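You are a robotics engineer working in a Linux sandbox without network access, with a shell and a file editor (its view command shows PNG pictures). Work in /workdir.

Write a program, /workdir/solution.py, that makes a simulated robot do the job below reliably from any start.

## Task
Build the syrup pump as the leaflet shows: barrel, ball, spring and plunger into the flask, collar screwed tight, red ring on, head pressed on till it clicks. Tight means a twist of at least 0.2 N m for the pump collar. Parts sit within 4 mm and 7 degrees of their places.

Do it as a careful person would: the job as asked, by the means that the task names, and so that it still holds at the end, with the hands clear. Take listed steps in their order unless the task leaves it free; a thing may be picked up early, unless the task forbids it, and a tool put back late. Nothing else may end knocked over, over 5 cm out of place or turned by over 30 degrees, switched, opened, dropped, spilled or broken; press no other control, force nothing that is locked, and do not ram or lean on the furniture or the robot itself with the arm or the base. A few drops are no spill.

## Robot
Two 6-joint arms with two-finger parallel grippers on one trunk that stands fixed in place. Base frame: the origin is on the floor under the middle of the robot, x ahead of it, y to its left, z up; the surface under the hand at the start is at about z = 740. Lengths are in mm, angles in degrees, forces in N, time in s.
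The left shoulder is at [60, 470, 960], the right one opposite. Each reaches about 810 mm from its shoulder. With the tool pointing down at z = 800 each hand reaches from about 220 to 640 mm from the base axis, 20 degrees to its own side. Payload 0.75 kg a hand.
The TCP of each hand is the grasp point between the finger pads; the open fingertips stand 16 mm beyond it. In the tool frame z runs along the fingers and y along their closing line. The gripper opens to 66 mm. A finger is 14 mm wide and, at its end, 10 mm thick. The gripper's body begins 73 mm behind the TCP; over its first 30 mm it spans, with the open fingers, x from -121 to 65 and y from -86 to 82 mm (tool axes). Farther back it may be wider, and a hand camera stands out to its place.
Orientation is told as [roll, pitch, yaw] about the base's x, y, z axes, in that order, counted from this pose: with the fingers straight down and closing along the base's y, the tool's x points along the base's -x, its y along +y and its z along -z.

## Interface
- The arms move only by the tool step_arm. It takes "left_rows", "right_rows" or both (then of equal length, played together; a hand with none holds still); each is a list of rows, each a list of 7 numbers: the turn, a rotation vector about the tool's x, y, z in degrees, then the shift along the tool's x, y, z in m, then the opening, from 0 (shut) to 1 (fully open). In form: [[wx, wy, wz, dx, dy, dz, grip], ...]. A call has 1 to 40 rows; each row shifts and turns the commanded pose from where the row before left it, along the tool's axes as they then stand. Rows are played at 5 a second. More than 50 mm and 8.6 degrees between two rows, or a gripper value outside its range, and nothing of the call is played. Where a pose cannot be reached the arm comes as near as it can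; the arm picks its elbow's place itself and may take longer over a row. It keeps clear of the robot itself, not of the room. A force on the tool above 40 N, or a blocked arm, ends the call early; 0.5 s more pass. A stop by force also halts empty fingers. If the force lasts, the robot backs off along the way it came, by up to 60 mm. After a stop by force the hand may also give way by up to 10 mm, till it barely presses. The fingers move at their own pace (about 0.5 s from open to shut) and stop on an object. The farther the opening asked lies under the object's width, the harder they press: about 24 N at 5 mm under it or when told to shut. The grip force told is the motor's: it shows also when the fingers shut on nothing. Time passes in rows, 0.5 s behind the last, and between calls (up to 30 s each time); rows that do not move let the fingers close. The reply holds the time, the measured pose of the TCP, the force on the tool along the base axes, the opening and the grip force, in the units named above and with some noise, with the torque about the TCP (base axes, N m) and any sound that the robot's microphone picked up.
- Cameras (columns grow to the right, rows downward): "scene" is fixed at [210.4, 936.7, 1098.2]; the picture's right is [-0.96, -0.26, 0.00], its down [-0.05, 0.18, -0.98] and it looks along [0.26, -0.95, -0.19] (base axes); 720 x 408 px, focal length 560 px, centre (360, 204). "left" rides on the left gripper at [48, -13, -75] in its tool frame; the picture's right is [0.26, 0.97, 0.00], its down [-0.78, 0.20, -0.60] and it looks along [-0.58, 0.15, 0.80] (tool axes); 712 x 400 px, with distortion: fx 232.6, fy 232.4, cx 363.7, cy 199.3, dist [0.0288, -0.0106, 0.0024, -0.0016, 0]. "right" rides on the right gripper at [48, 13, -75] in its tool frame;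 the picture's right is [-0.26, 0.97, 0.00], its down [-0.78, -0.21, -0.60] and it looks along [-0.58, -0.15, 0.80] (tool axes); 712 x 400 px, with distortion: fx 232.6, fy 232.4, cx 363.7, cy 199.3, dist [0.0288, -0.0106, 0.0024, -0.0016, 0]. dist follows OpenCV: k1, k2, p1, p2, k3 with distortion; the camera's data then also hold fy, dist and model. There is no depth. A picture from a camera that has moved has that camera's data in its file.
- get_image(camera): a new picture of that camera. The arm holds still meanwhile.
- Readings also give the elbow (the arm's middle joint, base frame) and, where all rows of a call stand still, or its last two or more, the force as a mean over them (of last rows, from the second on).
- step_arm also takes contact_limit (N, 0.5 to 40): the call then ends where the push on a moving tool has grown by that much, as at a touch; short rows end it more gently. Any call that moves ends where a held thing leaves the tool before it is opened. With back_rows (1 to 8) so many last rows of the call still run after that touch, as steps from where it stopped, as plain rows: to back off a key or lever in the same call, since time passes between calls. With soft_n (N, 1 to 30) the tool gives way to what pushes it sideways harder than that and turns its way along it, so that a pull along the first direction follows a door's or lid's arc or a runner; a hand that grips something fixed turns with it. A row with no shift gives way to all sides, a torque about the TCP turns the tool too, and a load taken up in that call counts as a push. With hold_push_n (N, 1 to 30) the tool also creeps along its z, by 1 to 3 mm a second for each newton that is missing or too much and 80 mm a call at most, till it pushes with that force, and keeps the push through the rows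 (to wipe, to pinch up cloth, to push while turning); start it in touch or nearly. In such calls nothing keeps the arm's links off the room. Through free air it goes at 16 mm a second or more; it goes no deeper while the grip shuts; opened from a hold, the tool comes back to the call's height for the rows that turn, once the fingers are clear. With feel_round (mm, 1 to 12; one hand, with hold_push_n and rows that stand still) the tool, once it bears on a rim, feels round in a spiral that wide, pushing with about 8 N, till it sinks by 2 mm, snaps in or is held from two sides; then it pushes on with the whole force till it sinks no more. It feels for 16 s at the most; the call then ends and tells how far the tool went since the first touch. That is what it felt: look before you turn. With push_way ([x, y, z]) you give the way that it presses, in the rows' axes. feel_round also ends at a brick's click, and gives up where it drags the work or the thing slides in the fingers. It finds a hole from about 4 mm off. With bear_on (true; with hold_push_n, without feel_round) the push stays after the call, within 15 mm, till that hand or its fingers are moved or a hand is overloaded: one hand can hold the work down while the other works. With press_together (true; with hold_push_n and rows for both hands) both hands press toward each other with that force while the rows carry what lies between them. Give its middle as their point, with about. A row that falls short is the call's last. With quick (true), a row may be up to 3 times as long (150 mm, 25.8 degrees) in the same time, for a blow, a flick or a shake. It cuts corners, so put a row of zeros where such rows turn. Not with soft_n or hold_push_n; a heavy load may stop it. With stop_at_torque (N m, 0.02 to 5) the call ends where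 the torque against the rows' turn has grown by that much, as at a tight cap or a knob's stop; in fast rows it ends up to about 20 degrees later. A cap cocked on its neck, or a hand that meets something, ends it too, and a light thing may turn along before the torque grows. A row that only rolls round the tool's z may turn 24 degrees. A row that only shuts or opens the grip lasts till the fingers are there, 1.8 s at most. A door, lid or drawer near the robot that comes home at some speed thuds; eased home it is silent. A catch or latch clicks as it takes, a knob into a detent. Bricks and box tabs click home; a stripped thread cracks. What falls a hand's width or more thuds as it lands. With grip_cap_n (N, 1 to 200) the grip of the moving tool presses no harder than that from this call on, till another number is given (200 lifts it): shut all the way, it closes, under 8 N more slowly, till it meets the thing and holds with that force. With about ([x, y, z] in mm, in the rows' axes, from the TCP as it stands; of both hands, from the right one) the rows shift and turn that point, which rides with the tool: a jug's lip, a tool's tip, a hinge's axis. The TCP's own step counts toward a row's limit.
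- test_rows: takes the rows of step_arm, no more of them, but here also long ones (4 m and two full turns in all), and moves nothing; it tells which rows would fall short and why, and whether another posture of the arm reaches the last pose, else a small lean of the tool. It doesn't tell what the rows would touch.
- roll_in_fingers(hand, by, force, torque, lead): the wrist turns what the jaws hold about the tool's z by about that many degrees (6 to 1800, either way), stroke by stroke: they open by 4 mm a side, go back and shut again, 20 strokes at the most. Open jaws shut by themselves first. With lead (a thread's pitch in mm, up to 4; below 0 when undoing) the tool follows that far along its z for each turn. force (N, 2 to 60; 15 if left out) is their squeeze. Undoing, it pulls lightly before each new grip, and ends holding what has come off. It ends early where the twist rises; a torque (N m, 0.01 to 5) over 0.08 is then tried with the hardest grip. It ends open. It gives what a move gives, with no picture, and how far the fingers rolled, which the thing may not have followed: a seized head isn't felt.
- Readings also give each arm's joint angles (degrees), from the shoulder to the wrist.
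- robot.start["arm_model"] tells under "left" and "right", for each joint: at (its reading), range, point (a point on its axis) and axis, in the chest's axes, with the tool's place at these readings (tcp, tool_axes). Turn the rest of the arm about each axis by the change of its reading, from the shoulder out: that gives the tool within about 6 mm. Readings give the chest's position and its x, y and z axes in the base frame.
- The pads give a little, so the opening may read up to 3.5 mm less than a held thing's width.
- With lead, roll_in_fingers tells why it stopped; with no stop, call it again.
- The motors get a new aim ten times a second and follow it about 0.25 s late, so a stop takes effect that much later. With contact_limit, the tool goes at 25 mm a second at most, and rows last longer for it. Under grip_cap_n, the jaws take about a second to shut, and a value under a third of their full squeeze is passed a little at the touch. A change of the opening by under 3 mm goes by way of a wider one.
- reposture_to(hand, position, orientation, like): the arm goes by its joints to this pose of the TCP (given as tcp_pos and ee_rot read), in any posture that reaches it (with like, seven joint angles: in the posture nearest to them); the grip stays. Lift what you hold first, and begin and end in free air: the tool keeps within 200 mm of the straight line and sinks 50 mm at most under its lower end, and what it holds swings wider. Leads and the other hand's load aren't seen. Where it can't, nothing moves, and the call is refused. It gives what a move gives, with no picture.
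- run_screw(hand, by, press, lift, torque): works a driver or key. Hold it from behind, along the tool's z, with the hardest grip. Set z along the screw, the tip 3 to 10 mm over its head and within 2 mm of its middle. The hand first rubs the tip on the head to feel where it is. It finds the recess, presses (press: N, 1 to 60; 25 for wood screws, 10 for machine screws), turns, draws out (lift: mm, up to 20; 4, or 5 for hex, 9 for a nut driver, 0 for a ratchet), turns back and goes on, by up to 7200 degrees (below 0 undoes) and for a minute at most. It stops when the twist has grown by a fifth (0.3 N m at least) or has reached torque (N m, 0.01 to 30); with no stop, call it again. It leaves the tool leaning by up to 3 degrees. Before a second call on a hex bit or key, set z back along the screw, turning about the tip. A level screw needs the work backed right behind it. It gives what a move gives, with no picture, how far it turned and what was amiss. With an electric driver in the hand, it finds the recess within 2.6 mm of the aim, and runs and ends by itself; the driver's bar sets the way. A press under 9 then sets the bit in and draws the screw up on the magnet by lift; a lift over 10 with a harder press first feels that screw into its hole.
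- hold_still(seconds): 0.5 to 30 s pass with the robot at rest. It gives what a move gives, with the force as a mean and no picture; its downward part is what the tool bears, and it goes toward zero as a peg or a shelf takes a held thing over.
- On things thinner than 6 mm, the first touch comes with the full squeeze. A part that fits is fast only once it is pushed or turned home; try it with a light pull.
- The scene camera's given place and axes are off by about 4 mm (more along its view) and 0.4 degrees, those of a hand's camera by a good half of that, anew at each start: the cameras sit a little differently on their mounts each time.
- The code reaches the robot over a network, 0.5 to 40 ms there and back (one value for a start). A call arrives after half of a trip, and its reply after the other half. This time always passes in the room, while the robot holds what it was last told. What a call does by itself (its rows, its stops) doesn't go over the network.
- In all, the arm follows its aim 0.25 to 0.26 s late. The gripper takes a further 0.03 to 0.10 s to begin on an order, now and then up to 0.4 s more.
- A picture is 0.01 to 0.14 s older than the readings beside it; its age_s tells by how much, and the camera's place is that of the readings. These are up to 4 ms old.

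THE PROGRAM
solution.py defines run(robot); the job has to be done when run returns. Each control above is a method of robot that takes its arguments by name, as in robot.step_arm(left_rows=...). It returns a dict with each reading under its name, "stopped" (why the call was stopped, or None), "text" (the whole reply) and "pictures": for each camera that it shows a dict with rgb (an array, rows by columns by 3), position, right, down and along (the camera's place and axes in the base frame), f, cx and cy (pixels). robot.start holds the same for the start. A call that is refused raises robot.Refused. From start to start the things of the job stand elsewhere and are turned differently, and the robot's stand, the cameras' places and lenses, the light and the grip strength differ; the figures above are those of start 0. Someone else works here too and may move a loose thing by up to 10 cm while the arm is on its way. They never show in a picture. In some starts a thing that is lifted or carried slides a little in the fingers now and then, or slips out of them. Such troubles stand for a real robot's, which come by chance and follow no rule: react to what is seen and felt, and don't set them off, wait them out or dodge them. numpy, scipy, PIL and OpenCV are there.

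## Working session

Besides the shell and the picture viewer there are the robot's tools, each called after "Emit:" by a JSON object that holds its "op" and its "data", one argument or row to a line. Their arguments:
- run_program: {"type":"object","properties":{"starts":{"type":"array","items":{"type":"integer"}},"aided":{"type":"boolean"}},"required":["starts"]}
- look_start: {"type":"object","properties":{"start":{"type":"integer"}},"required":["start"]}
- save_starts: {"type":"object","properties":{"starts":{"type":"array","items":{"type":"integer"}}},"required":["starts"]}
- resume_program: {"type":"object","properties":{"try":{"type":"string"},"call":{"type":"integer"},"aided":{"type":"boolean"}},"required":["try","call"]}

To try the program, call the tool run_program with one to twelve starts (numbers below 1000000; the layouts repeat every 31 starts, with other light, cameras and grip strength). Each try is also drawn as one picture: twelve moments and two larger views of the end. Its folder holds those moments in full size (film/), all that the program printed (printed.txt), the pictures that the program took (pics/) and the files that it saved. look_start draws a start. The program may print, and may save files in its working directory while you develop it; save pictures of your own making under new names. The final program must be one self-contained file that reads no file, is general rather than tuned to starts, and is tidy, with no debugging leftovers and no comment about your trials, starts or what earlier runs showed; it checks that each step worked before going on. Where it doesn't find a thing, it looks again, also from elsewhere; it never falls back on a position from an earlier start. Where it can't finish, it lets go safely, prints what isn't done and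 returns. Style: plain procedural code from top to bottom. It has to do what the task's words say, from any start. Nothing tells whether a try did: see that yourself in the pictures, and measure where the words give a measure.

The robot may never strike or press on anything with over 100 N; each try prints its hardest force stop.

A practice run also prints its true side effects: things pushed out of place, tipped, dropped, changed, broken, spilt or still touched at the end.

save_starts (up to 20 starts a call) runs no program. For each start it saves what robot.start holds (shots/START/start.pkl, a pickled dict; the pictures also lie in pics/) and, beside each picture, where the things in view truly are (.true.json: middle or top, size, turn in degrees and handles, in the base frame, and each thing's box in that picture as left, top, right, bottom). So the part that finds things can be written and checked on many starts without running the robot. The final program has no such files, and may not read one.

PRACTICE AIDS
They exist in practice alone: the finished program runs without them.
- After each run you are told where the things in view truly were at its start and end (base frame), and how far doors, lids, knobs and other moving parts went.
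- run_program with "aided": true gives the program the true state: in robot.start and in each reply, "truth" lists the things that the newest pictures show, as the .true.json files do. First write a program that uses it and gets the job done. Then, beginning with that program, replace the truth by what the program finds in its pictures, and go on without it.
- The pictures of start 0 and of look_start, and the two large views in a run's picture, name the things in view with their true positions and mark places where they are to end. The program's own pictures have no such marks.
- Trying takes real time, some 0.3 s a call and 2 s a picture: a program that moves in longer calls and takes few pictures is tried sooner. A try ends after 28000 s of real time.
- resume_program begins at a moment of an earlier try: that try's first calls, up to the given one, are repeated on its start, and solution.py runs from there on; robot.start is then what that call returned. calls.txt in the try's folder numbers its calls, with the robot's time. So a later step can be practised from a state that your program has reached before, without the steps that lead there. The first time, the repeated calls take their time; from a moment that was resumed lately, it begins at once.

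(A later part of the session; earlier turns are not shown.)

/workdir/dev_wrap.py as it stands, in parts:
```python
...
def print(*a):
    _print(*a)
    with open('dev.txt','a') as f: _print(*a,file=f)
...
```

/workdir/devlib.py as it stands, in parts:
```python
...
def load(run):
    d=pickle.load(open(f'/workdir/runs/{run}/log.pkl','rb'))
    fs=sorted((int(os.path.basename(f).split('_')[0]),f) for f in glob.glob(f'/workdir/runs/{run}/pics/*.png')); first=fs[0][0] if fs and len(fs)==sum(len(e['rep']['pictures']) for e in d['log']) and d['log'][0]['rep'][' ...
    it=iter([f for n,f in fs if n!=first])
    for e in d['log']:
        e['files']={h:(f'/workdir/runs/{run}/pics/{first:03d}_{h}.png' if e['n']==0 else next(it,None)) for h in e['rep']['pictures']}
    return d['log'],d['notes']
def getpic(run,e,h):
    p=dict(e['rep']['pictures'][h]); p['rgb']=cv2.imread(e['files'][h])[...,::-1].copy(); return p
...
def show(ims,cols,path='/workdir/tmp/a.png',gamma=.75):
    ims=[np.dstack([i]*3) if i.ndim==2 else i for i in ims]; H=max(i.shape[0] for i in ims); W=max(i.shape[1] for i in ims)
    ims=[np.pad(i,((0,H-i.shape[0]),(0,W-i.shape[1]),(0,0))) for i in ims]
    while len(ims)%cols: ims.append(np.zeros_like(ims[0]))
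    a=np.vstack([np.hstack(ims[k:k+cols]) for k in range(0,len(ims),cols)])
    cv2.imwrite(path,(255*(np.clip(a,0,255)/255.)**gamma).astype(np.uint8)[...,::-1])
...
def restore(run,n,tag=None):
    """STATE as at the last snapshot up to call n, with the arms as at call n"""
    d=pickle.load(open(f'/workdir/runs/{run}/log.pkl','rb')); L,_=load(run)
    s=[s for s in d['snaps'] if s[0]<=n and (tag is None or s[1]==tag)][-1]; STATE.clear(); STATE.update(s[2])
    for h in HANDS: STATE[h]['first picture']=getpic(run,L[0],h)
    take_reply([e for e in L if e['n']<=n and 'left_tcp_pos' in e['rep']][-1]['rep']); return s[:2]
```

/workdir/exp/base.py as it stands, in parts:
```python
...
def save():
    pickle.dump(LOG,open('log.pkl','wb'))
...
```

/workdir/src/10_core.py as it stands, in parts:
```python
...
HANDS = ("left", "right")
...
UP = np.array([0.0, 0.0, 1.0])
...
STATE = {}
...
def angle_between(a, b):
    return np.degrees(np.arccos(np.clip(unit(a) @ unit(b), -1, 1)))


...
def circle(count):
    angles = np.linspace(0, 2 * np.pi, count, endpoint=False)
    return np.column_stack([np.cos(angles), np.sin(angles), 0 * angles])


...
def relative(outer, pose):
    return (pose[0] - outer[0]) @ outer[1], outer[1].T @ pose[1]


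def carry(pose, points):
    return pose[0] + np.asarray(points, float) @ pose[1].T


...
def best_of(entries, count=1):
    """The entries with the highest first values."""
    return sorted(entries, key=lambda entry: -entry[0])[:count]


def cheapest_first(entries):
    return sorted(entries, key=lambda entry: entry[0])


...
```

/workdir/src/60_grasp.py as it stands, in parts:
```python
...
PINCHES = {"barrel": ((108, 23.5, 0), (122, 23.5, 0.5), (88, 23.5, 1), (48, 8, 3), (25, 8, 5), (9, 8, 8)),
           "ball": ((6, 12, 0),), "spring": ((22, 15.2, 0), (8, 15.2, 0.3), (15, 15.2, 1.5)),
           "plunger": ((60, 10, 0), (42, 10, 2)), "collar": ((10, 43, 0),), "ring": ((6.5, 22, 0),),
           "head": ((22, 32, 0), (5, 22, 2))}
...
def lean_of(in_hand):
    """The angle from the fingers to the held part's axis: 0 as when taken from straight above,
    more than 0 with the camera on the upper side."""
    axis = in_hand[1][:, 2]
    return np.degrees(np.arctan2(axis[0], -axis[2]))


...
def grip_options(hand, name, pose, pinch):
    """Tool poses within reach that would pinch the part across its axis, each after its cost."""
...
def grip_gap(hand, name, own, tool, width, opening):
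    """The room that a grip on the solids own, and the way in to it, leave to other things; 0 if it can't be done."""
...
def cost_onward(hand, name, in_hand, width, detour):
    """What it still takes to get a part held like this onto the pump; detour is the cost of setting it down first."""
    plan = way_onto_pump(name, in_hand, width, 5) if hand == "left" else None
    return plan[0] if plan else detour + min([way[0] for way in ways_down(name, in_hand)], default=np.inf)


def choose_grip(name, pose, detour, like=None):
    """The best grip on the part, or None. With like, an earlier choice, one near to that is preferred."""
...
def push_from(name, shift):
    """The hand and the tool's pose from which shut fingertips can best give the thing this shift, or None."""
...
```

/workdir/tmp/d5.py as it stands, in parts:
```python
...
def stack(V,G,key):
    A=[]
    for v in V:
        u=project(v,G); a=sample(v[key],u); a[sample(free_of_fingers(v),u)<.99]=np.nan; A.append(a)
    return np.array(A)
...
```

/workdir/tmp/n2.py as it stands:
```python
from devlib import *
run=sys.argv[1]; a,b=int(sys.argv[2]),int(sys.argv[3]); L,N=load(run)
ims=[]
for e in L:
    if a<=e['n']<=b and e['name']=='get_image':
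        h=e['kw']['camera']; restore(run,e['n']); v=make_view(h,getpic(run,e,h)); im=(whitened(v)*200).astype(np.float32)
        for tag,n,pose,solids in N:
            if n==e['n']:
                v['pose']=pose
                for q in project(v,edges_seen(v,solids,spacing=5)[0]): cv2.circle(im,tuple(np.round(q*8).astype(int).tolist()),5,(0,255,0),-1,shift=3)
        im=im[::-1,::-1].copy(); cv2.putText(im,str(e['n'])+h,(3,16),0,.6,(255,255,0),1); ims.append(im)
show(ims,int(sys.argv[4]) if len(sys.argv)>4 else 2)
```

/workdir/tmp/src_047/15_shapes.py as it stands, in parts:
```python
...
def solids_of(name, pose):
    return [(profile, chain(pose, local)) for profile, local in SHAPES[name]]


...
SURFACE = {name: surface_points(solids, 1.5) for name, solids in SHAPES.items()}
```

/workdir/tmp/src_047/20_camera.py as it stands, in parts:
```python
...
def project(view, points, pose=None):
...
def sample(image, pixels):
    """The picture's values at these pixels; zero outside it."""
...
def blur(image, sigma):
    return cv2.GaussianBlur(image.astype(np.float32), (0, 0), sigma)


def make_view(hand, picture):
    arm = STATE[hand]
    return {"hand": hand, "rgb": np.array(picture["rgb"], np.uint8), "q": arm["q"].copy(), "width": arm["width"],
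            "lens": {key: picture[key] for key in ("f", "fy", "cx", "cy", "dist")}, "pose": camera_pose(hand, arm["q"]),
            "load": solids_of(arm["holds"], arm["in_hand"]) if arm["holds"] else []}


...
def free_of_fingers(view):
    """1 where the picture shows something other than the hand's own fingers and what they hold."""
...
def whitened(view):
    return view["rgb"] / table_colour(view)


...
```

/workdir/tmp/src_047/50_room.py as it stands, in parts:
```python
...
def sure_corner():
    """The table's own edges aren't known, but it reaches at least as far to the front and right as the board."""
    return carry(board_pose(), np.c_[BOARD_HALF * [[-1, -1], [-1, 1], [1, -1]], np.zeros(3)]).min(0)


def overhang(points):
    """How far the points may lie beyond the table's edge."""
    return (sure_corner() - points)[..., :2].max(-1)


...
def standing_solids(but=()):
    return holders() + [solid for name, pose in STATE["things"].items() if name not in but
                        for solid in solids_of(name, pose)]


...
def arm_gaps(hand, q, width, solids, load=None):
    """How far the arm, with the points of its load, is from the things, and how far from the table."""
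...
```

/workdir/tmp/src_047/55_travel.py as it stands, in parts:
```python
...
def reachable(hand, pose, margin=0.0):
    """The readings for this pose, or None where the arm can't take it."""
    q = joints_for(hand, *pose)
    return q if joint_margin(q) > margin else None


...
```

View /workdir/runs/052_start252/film.png

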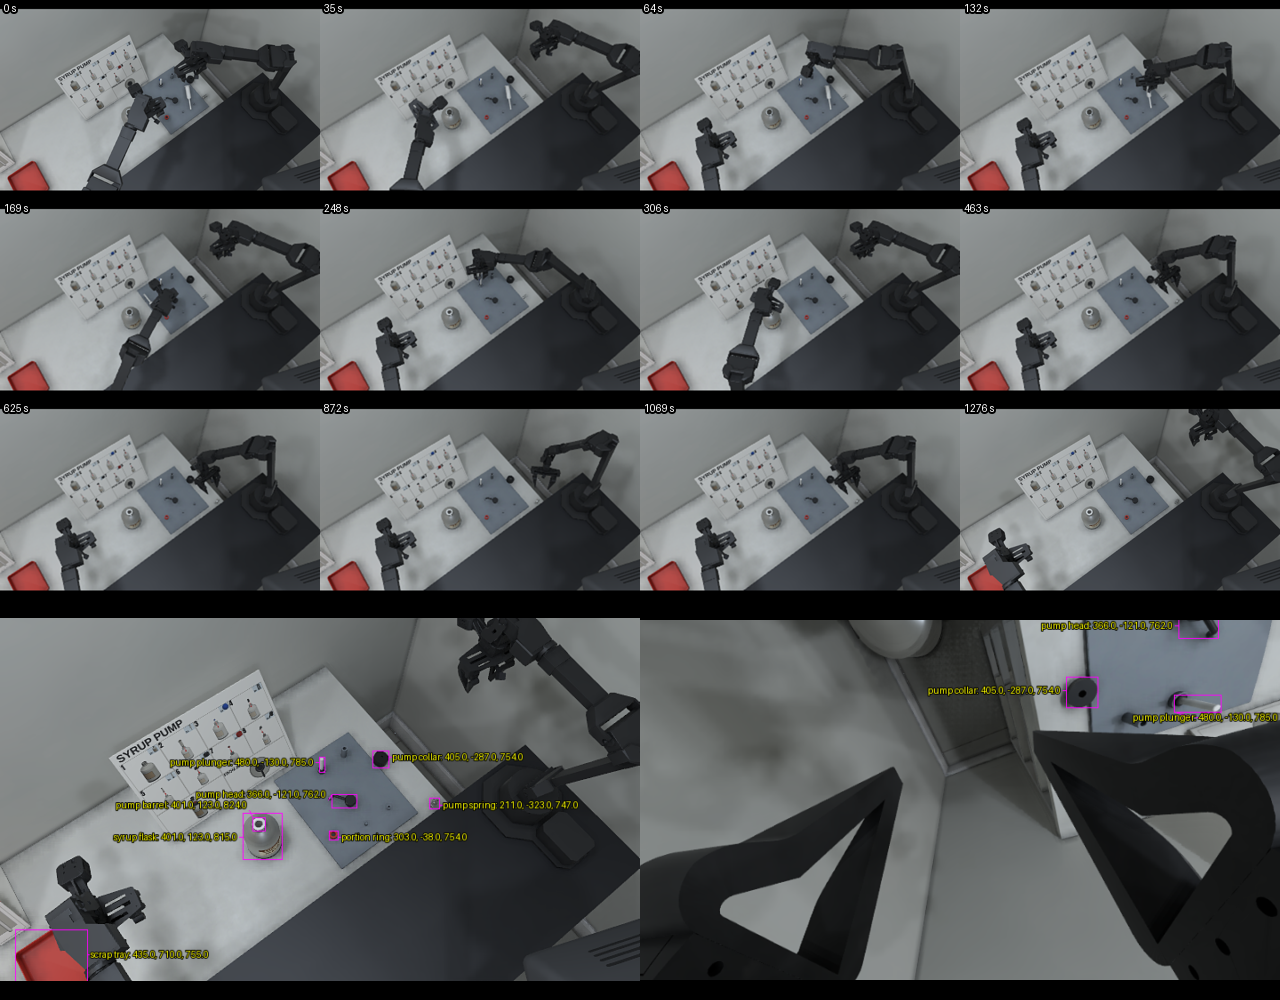

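```bash
cd /workdir; cat > tmp/t2.py <<'EOF'
from devlib import *
run='052_start252'; D=pickle.load(open(f'/workdir/runs/{run}/log.pkl','rb'))
print([(s[0],s[1]) for s in D['snaps'] if 250<s[0]<280])
print(restore(run,265,'take spring'))
T=STATE['things']; print(T['spring'],STATE['board'],sure_corner(),overhang(carry(T['spring'],SURFACE['spring'])).max())
for h in HANDS:
    for p in PINCHES['spring']:
        o=cheapest_first(grip_options(h,'spring',T['spring'],p))
        print(h,p,len(o))
        for c,tool in o[:12]:
            q=reachable(h,tool); ih=relative(tool,T['spring'])
            print('  %.1f'%c,q.round(),'tilt %.0f'%angle_between(tool[1][:,2],-UP),'lean %.0f'%lean_of(ih),arm_gaps(h,q,24,standing_solids(but=('spring',))),grip_gap(h,'spring',solids_of('spring',T['spring']),tool,15.2,24.2),cost_onward(h,'spring',ih,15.2,6))
for s in 30*circle(12):
    print(s.round(),push_from('spring',s) is not None)
EOF
./py tmp/t2.py
```

```text
[(254, 'take spring'), (265, 'sight spring'), (265, 'take spring'), (275, 'sight spring'), (275, 'take spring')]
(265, 'take spring')
(array([ 204.91, -312.  ,  747.63]), array([[-0.  ,  0.93,  0.37],
       [ 0.  ,  0.37, -0.93],
       [-1.  ,  0.  , -0.  ]])) [ 373.71 -138.9    -0.51] [ 212.5  -275.33  748.  ] 67.35630415593113
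left (22, 15.2, 0) 0
left (8, 15.2, 0.3) 0
left (15, 15.2, 1.5) 0
right (22, 15.2, 0) 163
  2.6 [ 57.  16. 146. -27.  29. -39.] tilt 15 lean 105 (np.float64(-35.85057367148784), np.float64(1.4966235567495687)) 0 17.0032150796671
  2.8 [ 53.  14. 148. -22.  24. -47.] tilt 10 lean 100 (np.float64(-30.01446019989166), np.float64(1.497322989474128)) 0 16.66988174634906
  3.0 [ 48.  12. 150. -14.  20. -58.] tilt 5 lean 95 (np.float64(-27.785173067075277), np.float64(1.4980256031117278)) 0 16.336548413059727
  3.0 [ 44.  12. 151.  -1.  17. -75.] tilt 0 lean 90 (np.float64(-25.46905387049941), np.float64(1.4986121887131958)) 0 16.003215088716736
  3.0 [ 42.  13. 148.   2.  22. -79.] tilt 4 lean 90 (np.float64(-20.583694569803413), np.float64(1.5062164824753381)) 0 16.00322268903168
  3.1 [ 47.  13. 147.  -8.  25. -66.] tilt 6 lean 95 (np.float64(-23.110836924120264), np.float64(1.5054750568773443)) 0 16.33655601339576
  3.1 [ 41.  14. 145.   4.  28. -82.] tilt 8 lean 90 (np.float64(-15.634372342504633), np.float64(1.5127210488257106)) 0 16.003246181466928
  3.1 [ 51.  15. 145. -16.  29. -55.] tilt 11 lean 100 (np.float64(-25.5893397145457), np.float64(1.5046860856186868)) 0 16.669889346685093
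  3.1 [ 60.  18. 144. -30.  34. -33.] tilt 20 lean 110 (np.float64(-48.237048575704534), np.float64(1.49596324095603)) 0 17.33654841299243
  3.2 [ 41.  13. 149.   2.  22.  99.] tilt 4 lean -90 (np.float64(-18.788425436970215), np.float64(1.4988556054345281)) 0 16.00322319014463
  3.2 [ 40.  14. 146.   3.  28.  97.] tilt 8 lean -90 (np.float64(-14.380839674894418), np.float64(1.5056820160780262)) 0 16.00324718861732
  3.2 [ 42.  11. 151.  -1.  17. 104.] tilt 0 lean -90 (np.float64(-22.89610755896925), np.float64(1.4920777735013644)) 0 16.003215088716736
right (8, 15.2, 0.3) 165
  2.9 [ 56.  14. 146. -21.  25. -45.] tilt 10 lean 100 (np.float64(-35.18659024563971), np.float64(1.497097681106311)) 0 16.66988174634906
  2.9 [ 59.  16. 144. -25.  30. -38.] tilt 15 lean 105 (np.float64(-37.30785570544222), np.float64(1.4963988609456464)) 0 17.0032150796671
  3.1 [ 52.  13. 148. -13.  21. -56.] tilt 5 lean 95 (np.float64(-32.19968274091161), np.float64(1.4978293744902658)) 0 16.336548413059727
  3.2 [ 47.  12. 150.  -1.  18. -71.] tilt 0 lean 90 (np.float64(-29.50172510958589), np.float64(1.4984556898260735)) 0 16.003215088716736
  3.2 [ 46.  13. 147.   2.  23. -77.] tilt 4 lean 90 (np.float64(-25.757296014589855), np.float64(1.50603657248746)) 0 16.003222695275937
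  3.2 [ 50.  14. 146.  -7.  26. -64.] tilt 6 lean 95 (np.float64(-28.284023311108825), np.float64(1.5052560563491397)) 0 16.33655601964044
  3.3 [ 44.  15. 144.   5.  28. -80.] tilt 8 lean 90 (np.float64(-20.808614482486036), np.float64(1.5125991696204437)) 0 16.003246194017244
  3.4 [ 54.  15. 144. -14.  30. -54.] tilt 11 lean 100 (np.float64(-30.762086863025644), np.float64(1.5044387720373606)) 0 16.669889352929772
  3.4 [ 63.  19. 142. -28.  35. -33.] tilt 20 lean 110 (np.float64(-48.237336203289146), np.float64(1.4957643333852957)) 0 17.33654841299243
  3.4 [ 44.  13. 148.   2.  23. 102.] tilt 4 lean -90 (np.float64(-23.96100952697992), np.float64(1.4986874057948398)) 0 16.003223183899824
  3.4 [ 46.  12. 150.  -1.  17. 107.] tilt 0 lean -90 (np.float64(-28.068009117666207), np.float64(1.4918804527721932)) 0 16.003215088716736
  3.5 [ 43.  14. 145.   4.  28.  99.] tilt 8 lean -90 (np.float64(-19.55412485238233), np.float64(1.5055450505520866)) 0 16.003247176066857
right (15, 15.2, 1.5) 163
  4.1 [ 58.  16. 145. -26.  30. -38.] tilt 15 lean 105 (np.float64(-35.850696198292326), np.float64(1.4965127757434402)) 0 17.0032150796671
  4.2 [ 54.  14. 147. -21.  25. -46.] tilt 10 lean 100 (np.float64(-32.60053442762032), np.float64(1.4972125893148132)) 0 16.66988174634906
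  4.4 [ 50.  13. 149. -14.  21. -57.] tilt 5 lean 95 (np.float64(-30.37146892256692), np.float64(1.4979307040578078)) 0 16.336548413059727
  4.4 [ 46.  12. 151.  -1.  17. -73.] tilt 0 lean 90 (np.float64(-28.055558728513574), np.float64(1.4985373726377702)) 0 16.003215088716736
  4.5 [ 44.  13. 148.   2.  23. -78.] tilt 4 lean 90 (np.float64(-23.170490864409913), np.float64(1.5061305074624443)) 0 16.003222692073138
  4.5 [ 48.  14. 146.  -8.  25. -65.] tilt 6 lean 95 (np.float64(-25.69743111376937), np.float64(1.5053690284217964)) 0 16.336556016437555
  4.6 [ 43.  14. 145.   4.  28. -81.] tilt 8 lean 90 (np.float64(-18.22148698484014), np.float64(1.512663650347804)) 0 16.003246187580167
  4.6 [ 52.  15. 145. -15.  29. -54.] tilt 11 lean 100 (np.float64(-28.175718506258647), np.float64(1.504564898266267)) 0 16.66988934972688
  4.6 [ 61.  18. 143. -29.  34. -33.] tilt 20 lean 110 (np.float64(-48.23718582262143), np.float64(1.4958650303381091)) 0 17.33654841299243
  4.7 [ 43.  13. 148.   2.  22. 101.] tilt 4 lean -90 (np.float64(-21.374713257738705), np.float64(1.4987759414235597)) 0 16.003223187102638
  4.7 [ 44.  12. 151.  -1.  17. 105.] tilt 0 lean -90 (np.float64(-25.482055347857965), np.float64(1.491983573040443)) 0 16.003215088716736
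  4.7 [ 41.  14. 145.   4.  28.  98.] tilt 8 lean -90 (np.float64(-16.967477102472174), np.float64(1.5056177935693995)) 0 16.00324718250397
[30.  0.  0.] False
[26. 15.  0.] False
[15. 26.  0.] False
[ 0. 30.  0.] True
[-15.  26.   0.] True
[-26.  15.   0.] True
[-30.   0.   0.] True
[-26. -15.   0.] True
[-15. -26.   0.] True
[ -0. -30.   0.] True
[ 15. -26.   0.] False
[ 26. -15.   0.] False
```

```bash
cd /workdir; ./py tmp/n2.py 052_start252 217 266 3; python3 - <<'EOF'
import pickle
d=pickle.load(open('/workdir/shots/239/start.pkl','rb'))
print(d['arm_model']['right'])
EOF
```

```text
{'at': [38.97, 1.05, 0.0, 84.13, 0.01, 95.82, 38.63], 'range': [[-175.0, 175.0], [-104.0, 70.0], [0.0, 0.0], [2.0, 178.0], [-175.0, 175.0], [-105.0, 126.0], [-175.0, 175.0]], 'point': [[60.0, -470.0, -48.1], [60.0, -470.0, 0.0], [60.0, -470.0, 0.0], [110.6, -429.1, 298.9], [265.5, -303.8, 315.7], [343.0, -241.1, 324.0], [341.6, -242.3, 219.3]], 'axis': [[0.0, 0.0, 1.0], [-0.6289, 0.7775, 0.0], [0.0, 0.0, 0.0], [-0.6289, 0.7775, 0.0], [0.7748, 0.6267, 0.084], [-0.6289, 0.7775, 0.0001], [-0.0137, -0.011, -0.9998]], 'slides': [False, False, False, False, False, False, False], 'tcp': [340.3, -243.3, 124.3], 'tool_axes': [[-0.9999, -0.005, 0.013], [-0.0052, 0.9999, -0.0109], [-0.013, -0.011, -0.9999]]}
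```

View /workdir/tmp/a.png

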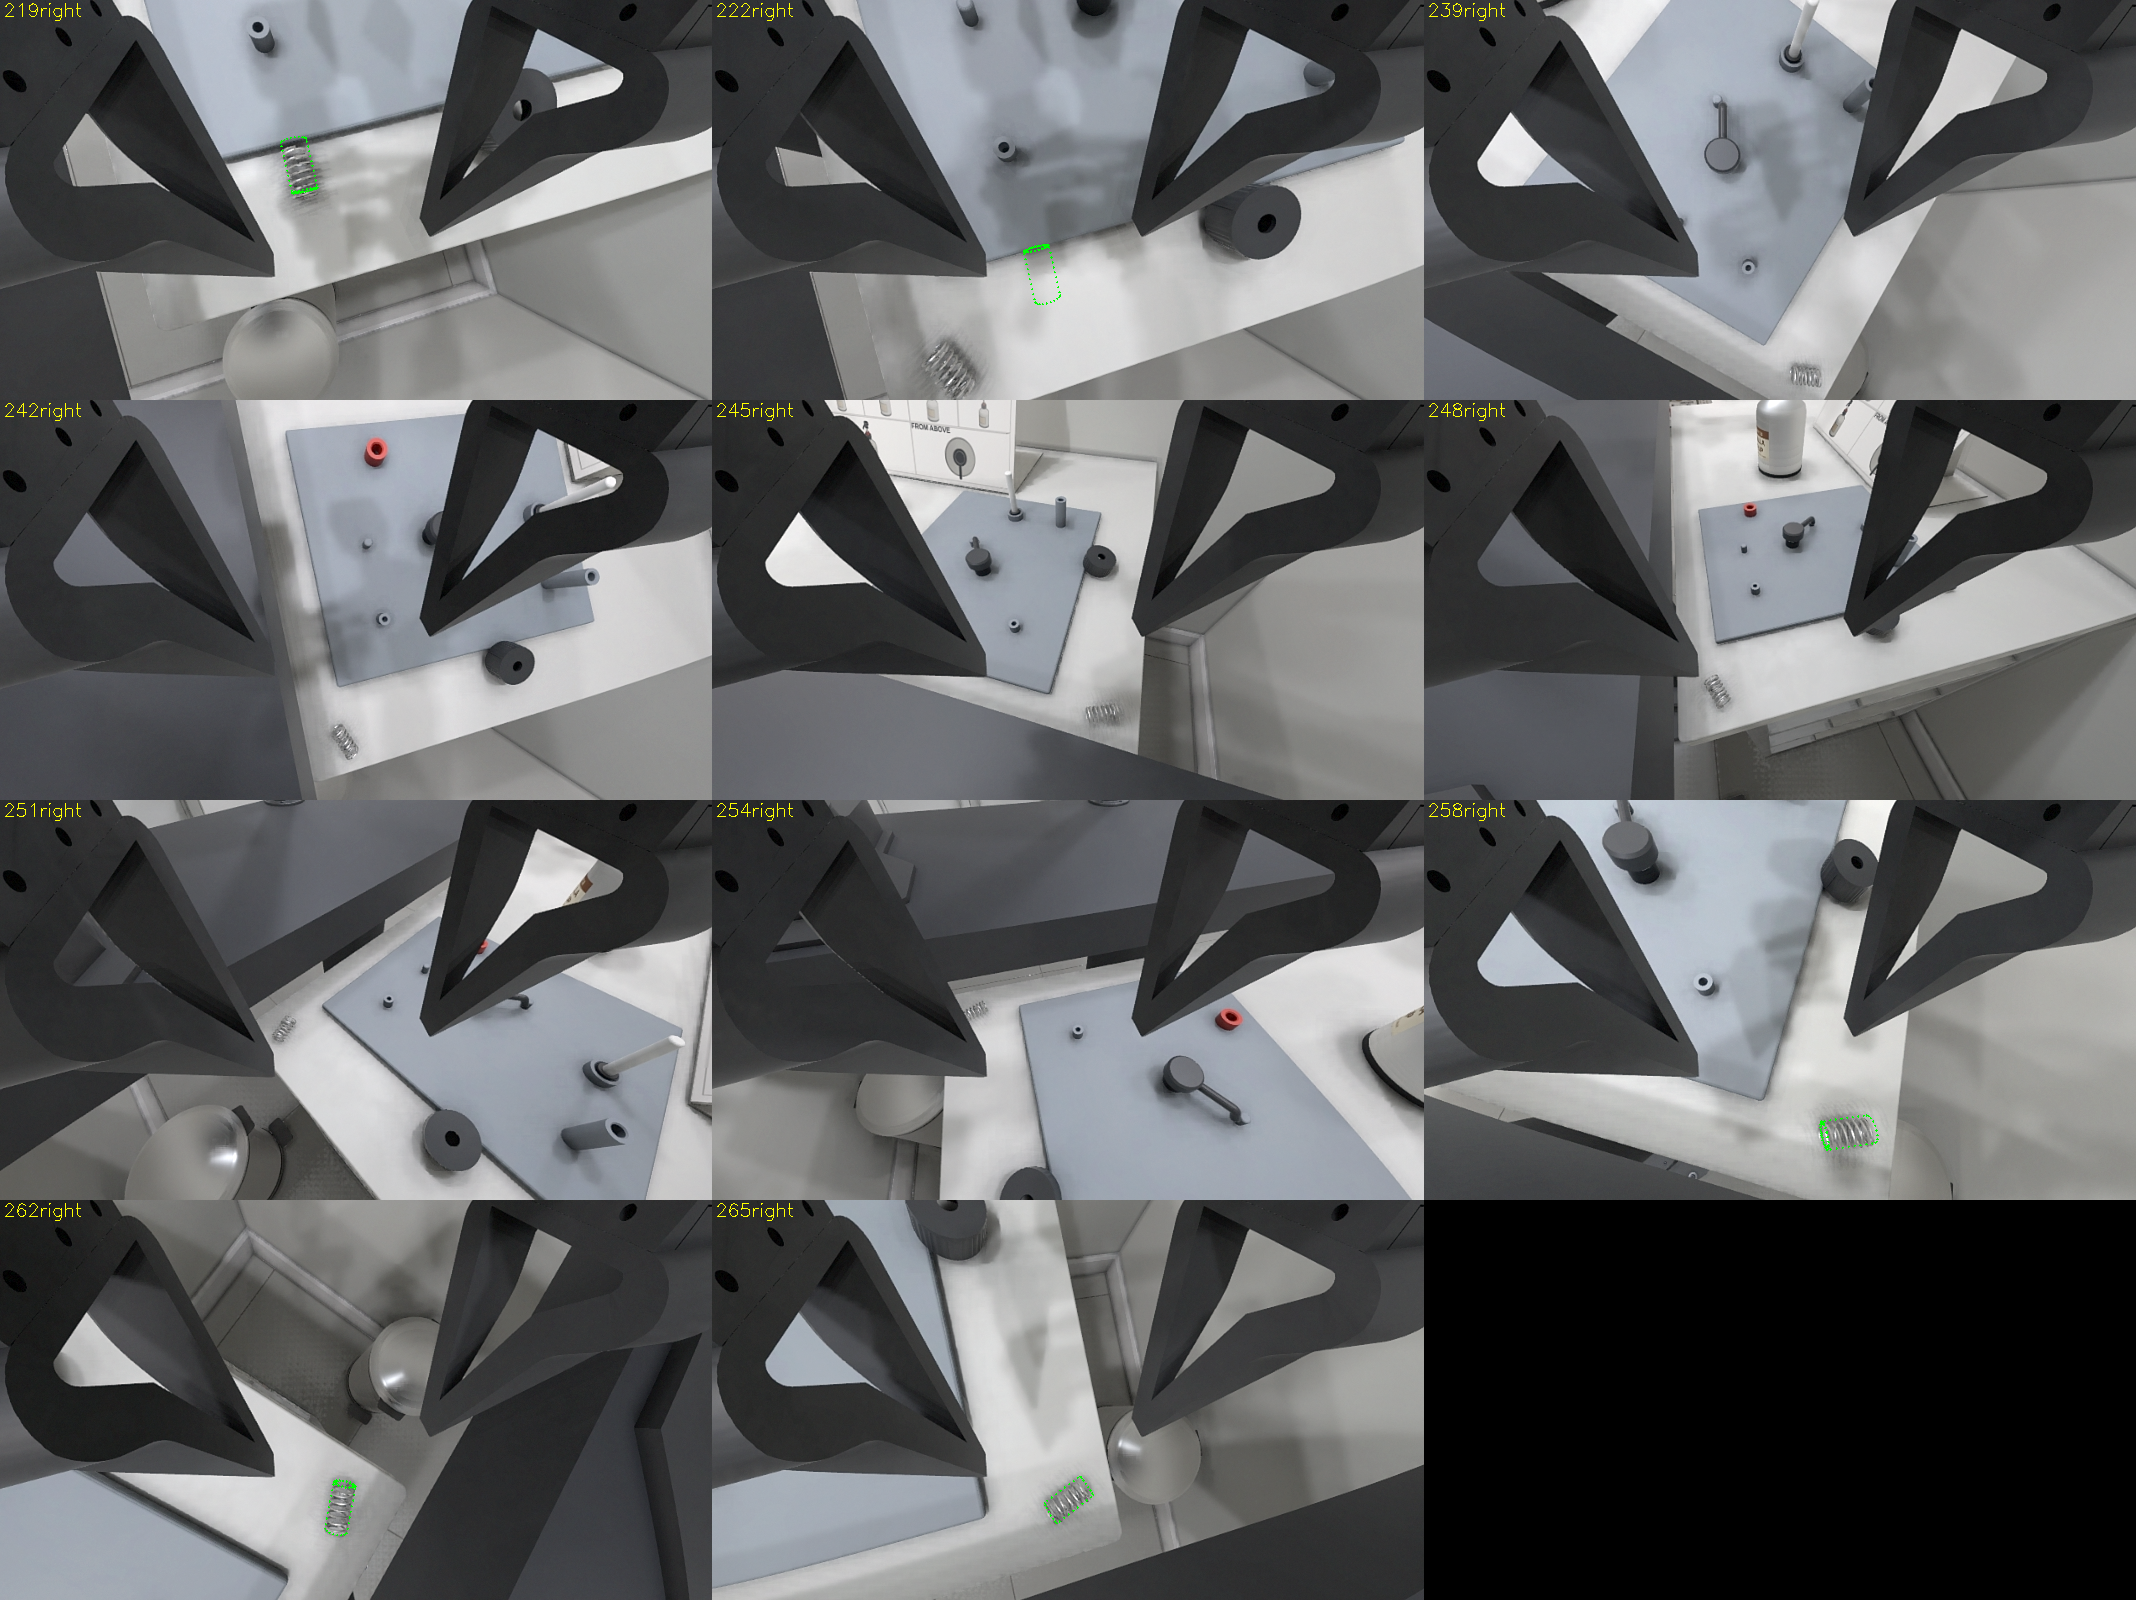

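```bash
cd /workdir; ls runs/052_start252/film; cat src/20_camera.py | sed -n 1,120p
```

```text
00_0s.png
01_35s.png
02_64s.png
03_132s.png
04_169s.png
05_248s.png
06_306s.png
07_463s.png
08_625s.png
09_872s.png
10_1069s.png
11_1276s.png

# ---------------------------------------------------------------- the hand cameras

LEFT_CAMERA_PLACE = np.array([47.8, -12.7, -74.85])
LEFT_CAMERA_AXES = Rotation.from_matrix(np.array([[0.2558, 0.9667, 0.0], [-0.776, 0.2054, -0.5965],
                                                  [-0.5766, 0.1526, 0.8026]]).T).as_matrix()
PACKING = 8000


def camera_in_tool(hand):
    mirror = np.array([1, SIDE[hand], 1])
    axes = mirror[:, None] * LEFT_CAMERA_AXES * [SIDE[hand], 1, 1]
    mount = STATE[hand]["mount"]
    return LEFT_CAMERA_PLACE * mirror + mount[:3], turn(mount[3:]) @ axes


def camera_pose(hand, q):
    place, axes = true_pose(hand, q)
    offset, twist = camera_in_tool(hand)
    return place + axes @ offset, axes @ twist


def project(view, points, pose=None):
    place, axes = view["pose"] if pose is None else pose
    lens = view["lens"]
    seen = (np.asarray(points, float) - place) @ axes
    depth = np.maximum(seen[..., 2], 0.01)
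    x, y = seen[..., 0] / depth, seen[..., 1] / depth
    k1, k2, p1, p2 = lens["dist"][:4]
    r2 = np.minimum(x * x + y * y, 4.2)
    gain = 1 + k1 * r2 + k2 * r2 * r2
    near = r2 < 4.2
    return np.stack([lens["f"] * (x * gain + near * (2 * p1 * x * y + p2 * (r2 + 2 * x * x))) + lens["cx"],
                     lens["fy"] * (y * gain + near * (p1 * (r2 + 2 * y * y) + 2 * p2 * x * y)) + lens["cy"]], -1)


def rays(view, pixels):
    """Directions of pixels in the camera's own axes."""
    lens = view["lens"]
    pixels = np.asarray(pixels, float)
    a, b = (pixels[..., 0] - lens["cx"]) / lens["f"], (pixels[..., 1] - lens["cy"]) / lens["fy"]
    k1, k2, p1, p2 = lens["dist"][:4]
    x, y = a, b
    for _ in range(8):
        r2 = np.minimum(x * x + y * y, 4.2)
        gain = 1 + k1 * r2 + k2 * r2 * r2
        x, y = (a - 2 * p1 * x * y - p2 * (r2 + 2 * x * x)) / gain, (b - p1 * (r2 + 2 * y * y) - 2 * p2 * x * y) / gain
    return np.stack([x, y, np.ones_like(x)], -1)


def on_plane(pose, directions, height):
    d = directions @ pose[1].T
    return pose[0] + d * ((height - pose[0][2]) / np.minimum(d[..., 2], -1e-3))[..., None]


def packed(image):
    """A picture with values between -4 and 4, in a form that takes little memory."""
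    return np.round(image * PACKING).astype(np.int16)


def sample(image, pixels):
    """The picture's values at these pixels; zero outside it."""
    flat = np.clip(np.asarray(pixels, np.float32).reshape(-1, 2), -9999, 9999)
    padded = np.zeros(((len(flat) // 1024 + 1) * 1024, 2), np.float32)
    padded[:len(flat)] = flat
    values = cv2.remap(image, padded.reshape(-1, 1024, 2), None, cv2.INTER_LINEAR, borderMode=cv2.BORDER_CONSTANT)
    values = values.astype(np.float32) / (PACKING if image.dtype == np.int16 else 1)
    return values.reshape((-1,) + image.shape[2:])[:len(flat)].reshape(np.shape(pixels)[:-1] + image.shape[2:])


def blur(image, sigma):
    return cv2.GaussianBlur(image.astype(np.float32), (0, 0), sigma)


def make_view(hand, picture):
    arm = STATE[hand]
    return {"hand": hand, "rgb": np.array(picture["rgb"], np.uint8), "q": arm["q"].copy(), "width": arm["width"],
            "lens": {key: picture[key] for key in ("f", "fy", "cx", "cy", "dist")}, "pose": camera_pose(hand, arm["q"]),
            "load": solids_of(arm["holds"], arm["in_hand"]) if arm["holds"] else []}


def blank_view(hand):
    """What the hand's camera could see as the fingers stand, in the tool's axes and with no picture."""
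    view = make_view(hand, STATE[hand]["first picture"])
    free_of_fingers(view)
    return dict(view, pose=camera_in_tool(hand))


def look(hand):
    """A new view from the hand, once the arm has stopped swinging."""
    play(hand, [STATE[hand]["command"]])
    return make_view(hand, STATE["robot"].get_image(camera=hand)["pictures"][hand])


# One finger in the tool's axes, y counted from its pad: the corners of the tip, and the far ends of the
# two long edges that the camera sees. FINGER_PIECES are convex pieces that together cover the finger.
FINGER_EDGES = np.array([[8.77, 0.33, 17.34], [-1.13, -0.08, 16.29], [20.04, 26.13, -39.86], [-28.84, 7.68, -60.23]])
FINGER_PIECES = [np.vstack([FINGER_EDGES, [19, 8, -60]]),
                 np.array([[17.2 + 10.5 * np.cos(a), y, -49 + 10.5 * np.sin(a)]
                           for a in np.radians(np.arange(-90, 91, 30)) for y in (6.5, 27.5)]),
                 np.array([[x, y, z] for x, z in ((19.7, -48), (19.7, -75), (-29, -60), (-29, -72)) for y in (7, 27.5)])]


def on_finger(points, width, side):
    return (points + [0, width / 2, 0]) * [1, side, 1]


def fill_hull(mask, pixels, value):
    corners = cv2.convexHull(np.clip(pixels * 16, -60000, 60000).astype(np.int32))
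    cv2.fillConvexPoly(mask, corners, value, shift=4)


def blot_out(mask, view, points, pose):
    """Sets the mask to zero where a camera at this pose sees the hull of the points."""
    points = points[(points - pose[0]) @ pose[1][:, 2] > 15]
    if len(points) > 2:
        fill_hull(mask, project(view, points, pose), 0)


def blot_out_solids(mask, view, solids, pose):
```

```bash
cd /workdir; cat > tmp/t2.py <<'EOF'
from devlib import *
run='052_start252'; L,N=load(run)
V=[]
for e in L:
    if 236<=e['n']<=330 and e['name']=='get_image':
        h=e['kw']['camera']; restore(run,e['n']); v=make_view(h,getpic(run,e,h)); v['n']=e['n']; V.append(v)
ys=np.arange(-450,100,5.)
xs=np.arange(120,230,2.); zs=np.arange(720,900,2.)
S=np.zeros((len(xs),len(zs)))
for v in V:
    g=blur(np.log(v['rgb'].astype(np.float32).mean(2)+10),1.2); gx=cv2.Sobel(g,cv2.CV_32F,1,0); gy=cv2.Sobel(g,cv2.CV_32F,0,1); m=np.minimum(np.hypot(gx,gy),0.6)*free_of_fingers(v)
    X,Z,Y=np.meshgrid(xs,zs,ys,indexing='ij'); P=np.stack([X,Y,Z],-1)
    S+=sample(m.astype(np.float32),project(v,P)).sum(-1)
for _ in range(6):
    i,j=np.unravel_index(S.argmax(),S.shape); print(xs[i],zs[j],S[i,j]); S[max(i-3,0):i+4,max(j-5,0):j+6]=0
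EOF
./py tmp/t2.py; python3 - <<'EOF'
from PIL import Image
im=Image.open('/workdir/runs/052_start252/film/11_1276s.png'); print(im.size); im.resize((im.width*2,im.height*2)).save('/workdir/tmp/a.png')
EOF
```

```text
176.0 774.0 604.3872807025909
214.0 748.0 528.5046157836914
186.0 788.0 447.1524991989136
212.0 736.0 425.38439178466797
154.0 720.0 385.873428106308
170.0 742.0 384.38773918151855
(640, 400)
```

View /workdir/tmp/a.png

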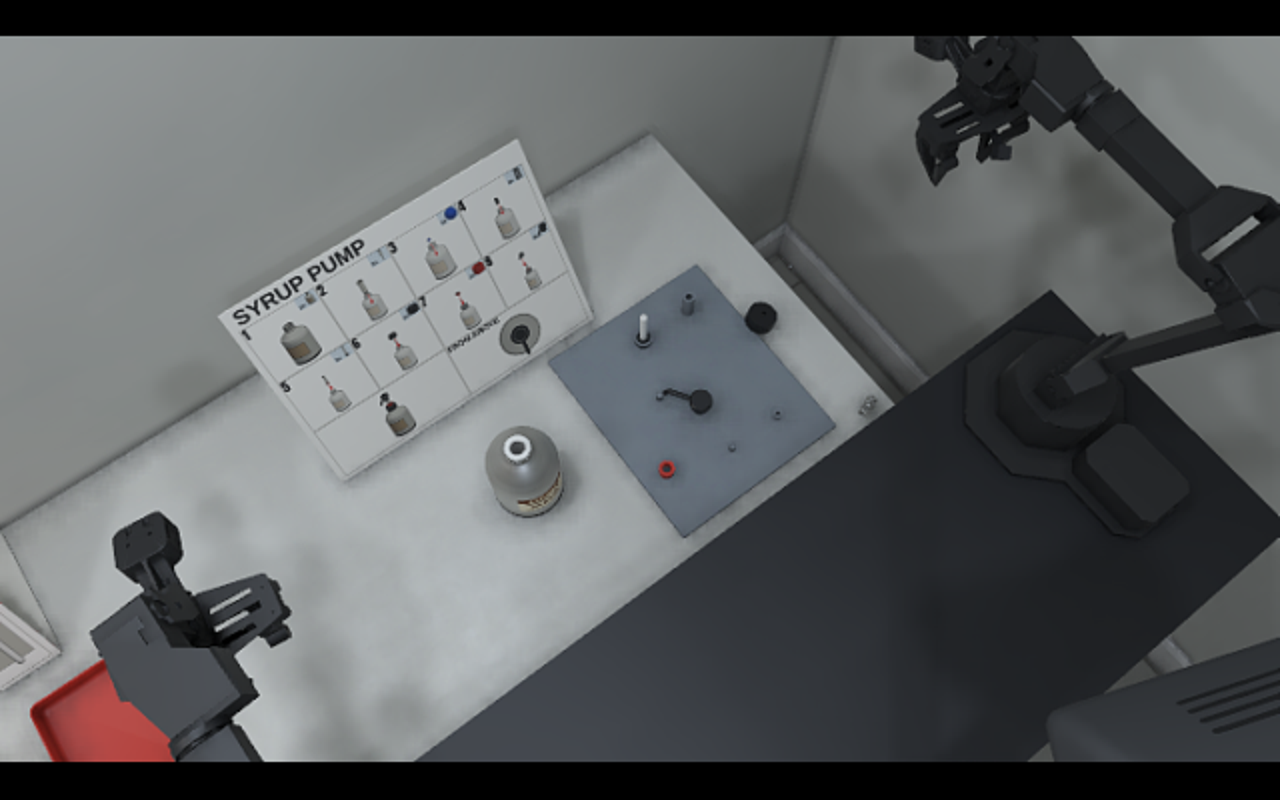

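```bash
cd /workdir; cat > tmp/t2.py <<'EOF'
from devlib import *
run='052_start252'; L,N=load(run)
ims=[]
for e in L:
    if e['n'] in (242,251,254,262):
        h=e['kw']['camera']; restore(run,e['n']); v=make_view(h,getpic(run,e,h)); im=(np.clip(whitened(v),0,1)**0.5*255).astype(np.float32)
        for (x,z),c in (((177,773),(0,255,0)),((177,833),(255,0,0)),((190,850),(0,0,255))):
            for q in project(v,np.array([(x,y,z) for y in range(-560,200,12)])): cv2.circle(im,tuple(np.round(q*8).astype(int).tolist()),8,c,-1,shift=3)
        ims.append(im[::-1,::-1].copy())
show(ims,2)
import devlib
print(restore(run,265,'take spring'))
T=STATE['things']; G=arm_gaps.__globals__
for front,top in ((190,850),(182,837)):
    G['STAND_FRONT'],G['STAND_TOP']=front,top
    o=[(arm_gaps('right',reachable('right',tool),24,standing_solids(but=('spring',)))[0],c,tool) for p in PINCHES['spring'] for c,tool in grip_options('right','spring',T['spring'],p)]
    for g,c,tool in best_of(o,6): print('%.1f %.1f'%(g,c),tool[0],tool[1][:,2],tool[1][:,1],reachable('right',tool).round(),grip_gap('right','spring',solids_of('spring',T['spring']),tool,15.2,24.2),cost_onward('right','spring',relative(tool,T['spring']),15.2,6))
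    print(choose_grip('spring',T['spring'],6))
    print([push_from('spring',s) is not None for s in 30*circle(12)])
EOF
./py tmp/t2.py
```

```text
(265, 'take spring')
-5.5 5.0 [ 218.06 -333.68  762.28] [-0.26 -0.1  -0.96] [ 0.89  0.36 -0.28] [ 38.  18. 140.   5.  38.  93.] 0 16.00334568164139
-7.1 5.4 [ 215.91 -330.97  762.75] [-0.25  0.09 -0.96] [-0.91 -0.36  0.21] [  32.   15.  144.   20.   32. -106.] 0 16.663380521930016
-7.3 4.9 [ 215.84 -328.11  762.28] [-0.26 -0.1  -0.96] [-0.89 -0.36  0.28] [ 39.  18. 140.   6.  38. -86.] 0 16.00334362675227
-7.8 4.6 [ 217.37 -335.31  761.54] [-0.22  0.   -0.97] [ 0.91  0.36 -0.21] [ 35.  15. 144.  12.  32.  84.] 0 16.33004566540419
-8.1 6.5 [ 215.47 -327.18  762.28] [-0.26 -0.1  -0.96] [ 0.89  0.36 -0.28] [ 39.  18. 139.   6.  38.  94.] 0 16.003345669168453
-9.1 5.1 [ 217.83 -336.51  761.48] [-0.25  0.09 -0.96] [ 0.91  0.36 -0.21] [ 30.  16. 145.  20.  32.  73.] 0 16.66337899869223
None
[False, False, False, True, True, True, True, True, True, True, False, False]
2.5 5.0 [ 218.06 -333.68  762.28] [-0.26 -0.1  -0.96] [ 0.89  0.36 -0.28] [ 38.  18. 140.   5.  38.  93.] 2.361185662967472 16.00334568164139
2.4 5.1 [ 217.83 -336.51  761.48] [-0.25  0.09 -0.96] [ 0.91  0.36 -0.21] [ 30.  16. 145.  20.  32.  73.] 2.3563380854963896 16.66337899869223
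1.0 5.4 [ 215.91 -330.97  762.75] [-0.25  0.09 -0.96] [-0.91 -0.36  0.21] [  32.   15.  144.   20.   32. -106.] 0 16.663380521930016
0.7 4.9 [ 215.84 -328.11  762.28] [-0.26 -0.1  -0.96] [-0.89 -0.36  0.28] [ 39.  18. 140.   6.  38. -86.] 0 16.00334362675227
0.5 7.1 [ 215.69 -331.24  761.29] [-0.28  0.17 -0.94] [ 0.91  0.36 -0.21] [ 28.  16. 145.  28.  33.  63.] 0 16.99671234125617
0.5 5.6 [ 218.27 -337.74  761.29] [-0.28  0.17 -0.94] [ 0.91  0.36 -0.21] [ 26.  16. 145.  27.  33.  63.] 0 16.996712332010034
{'cost': np.float64(30.88685814816072), 'hand': 'right', 'tool': (array([ 218.06, -333.68,  762.28]), array([[-0.37,  0.89, -0.26],
       [ 0.93,  0.36, -0.1 ],
       [ 0.  , -0.28, -0.96]])), 'pinch': (22, 15.2), 'opening': 24.2, 'gap': np.float64(2.361185662967472)}
[False, False, True, True, True, True, True, True, True, True, False, False]
```

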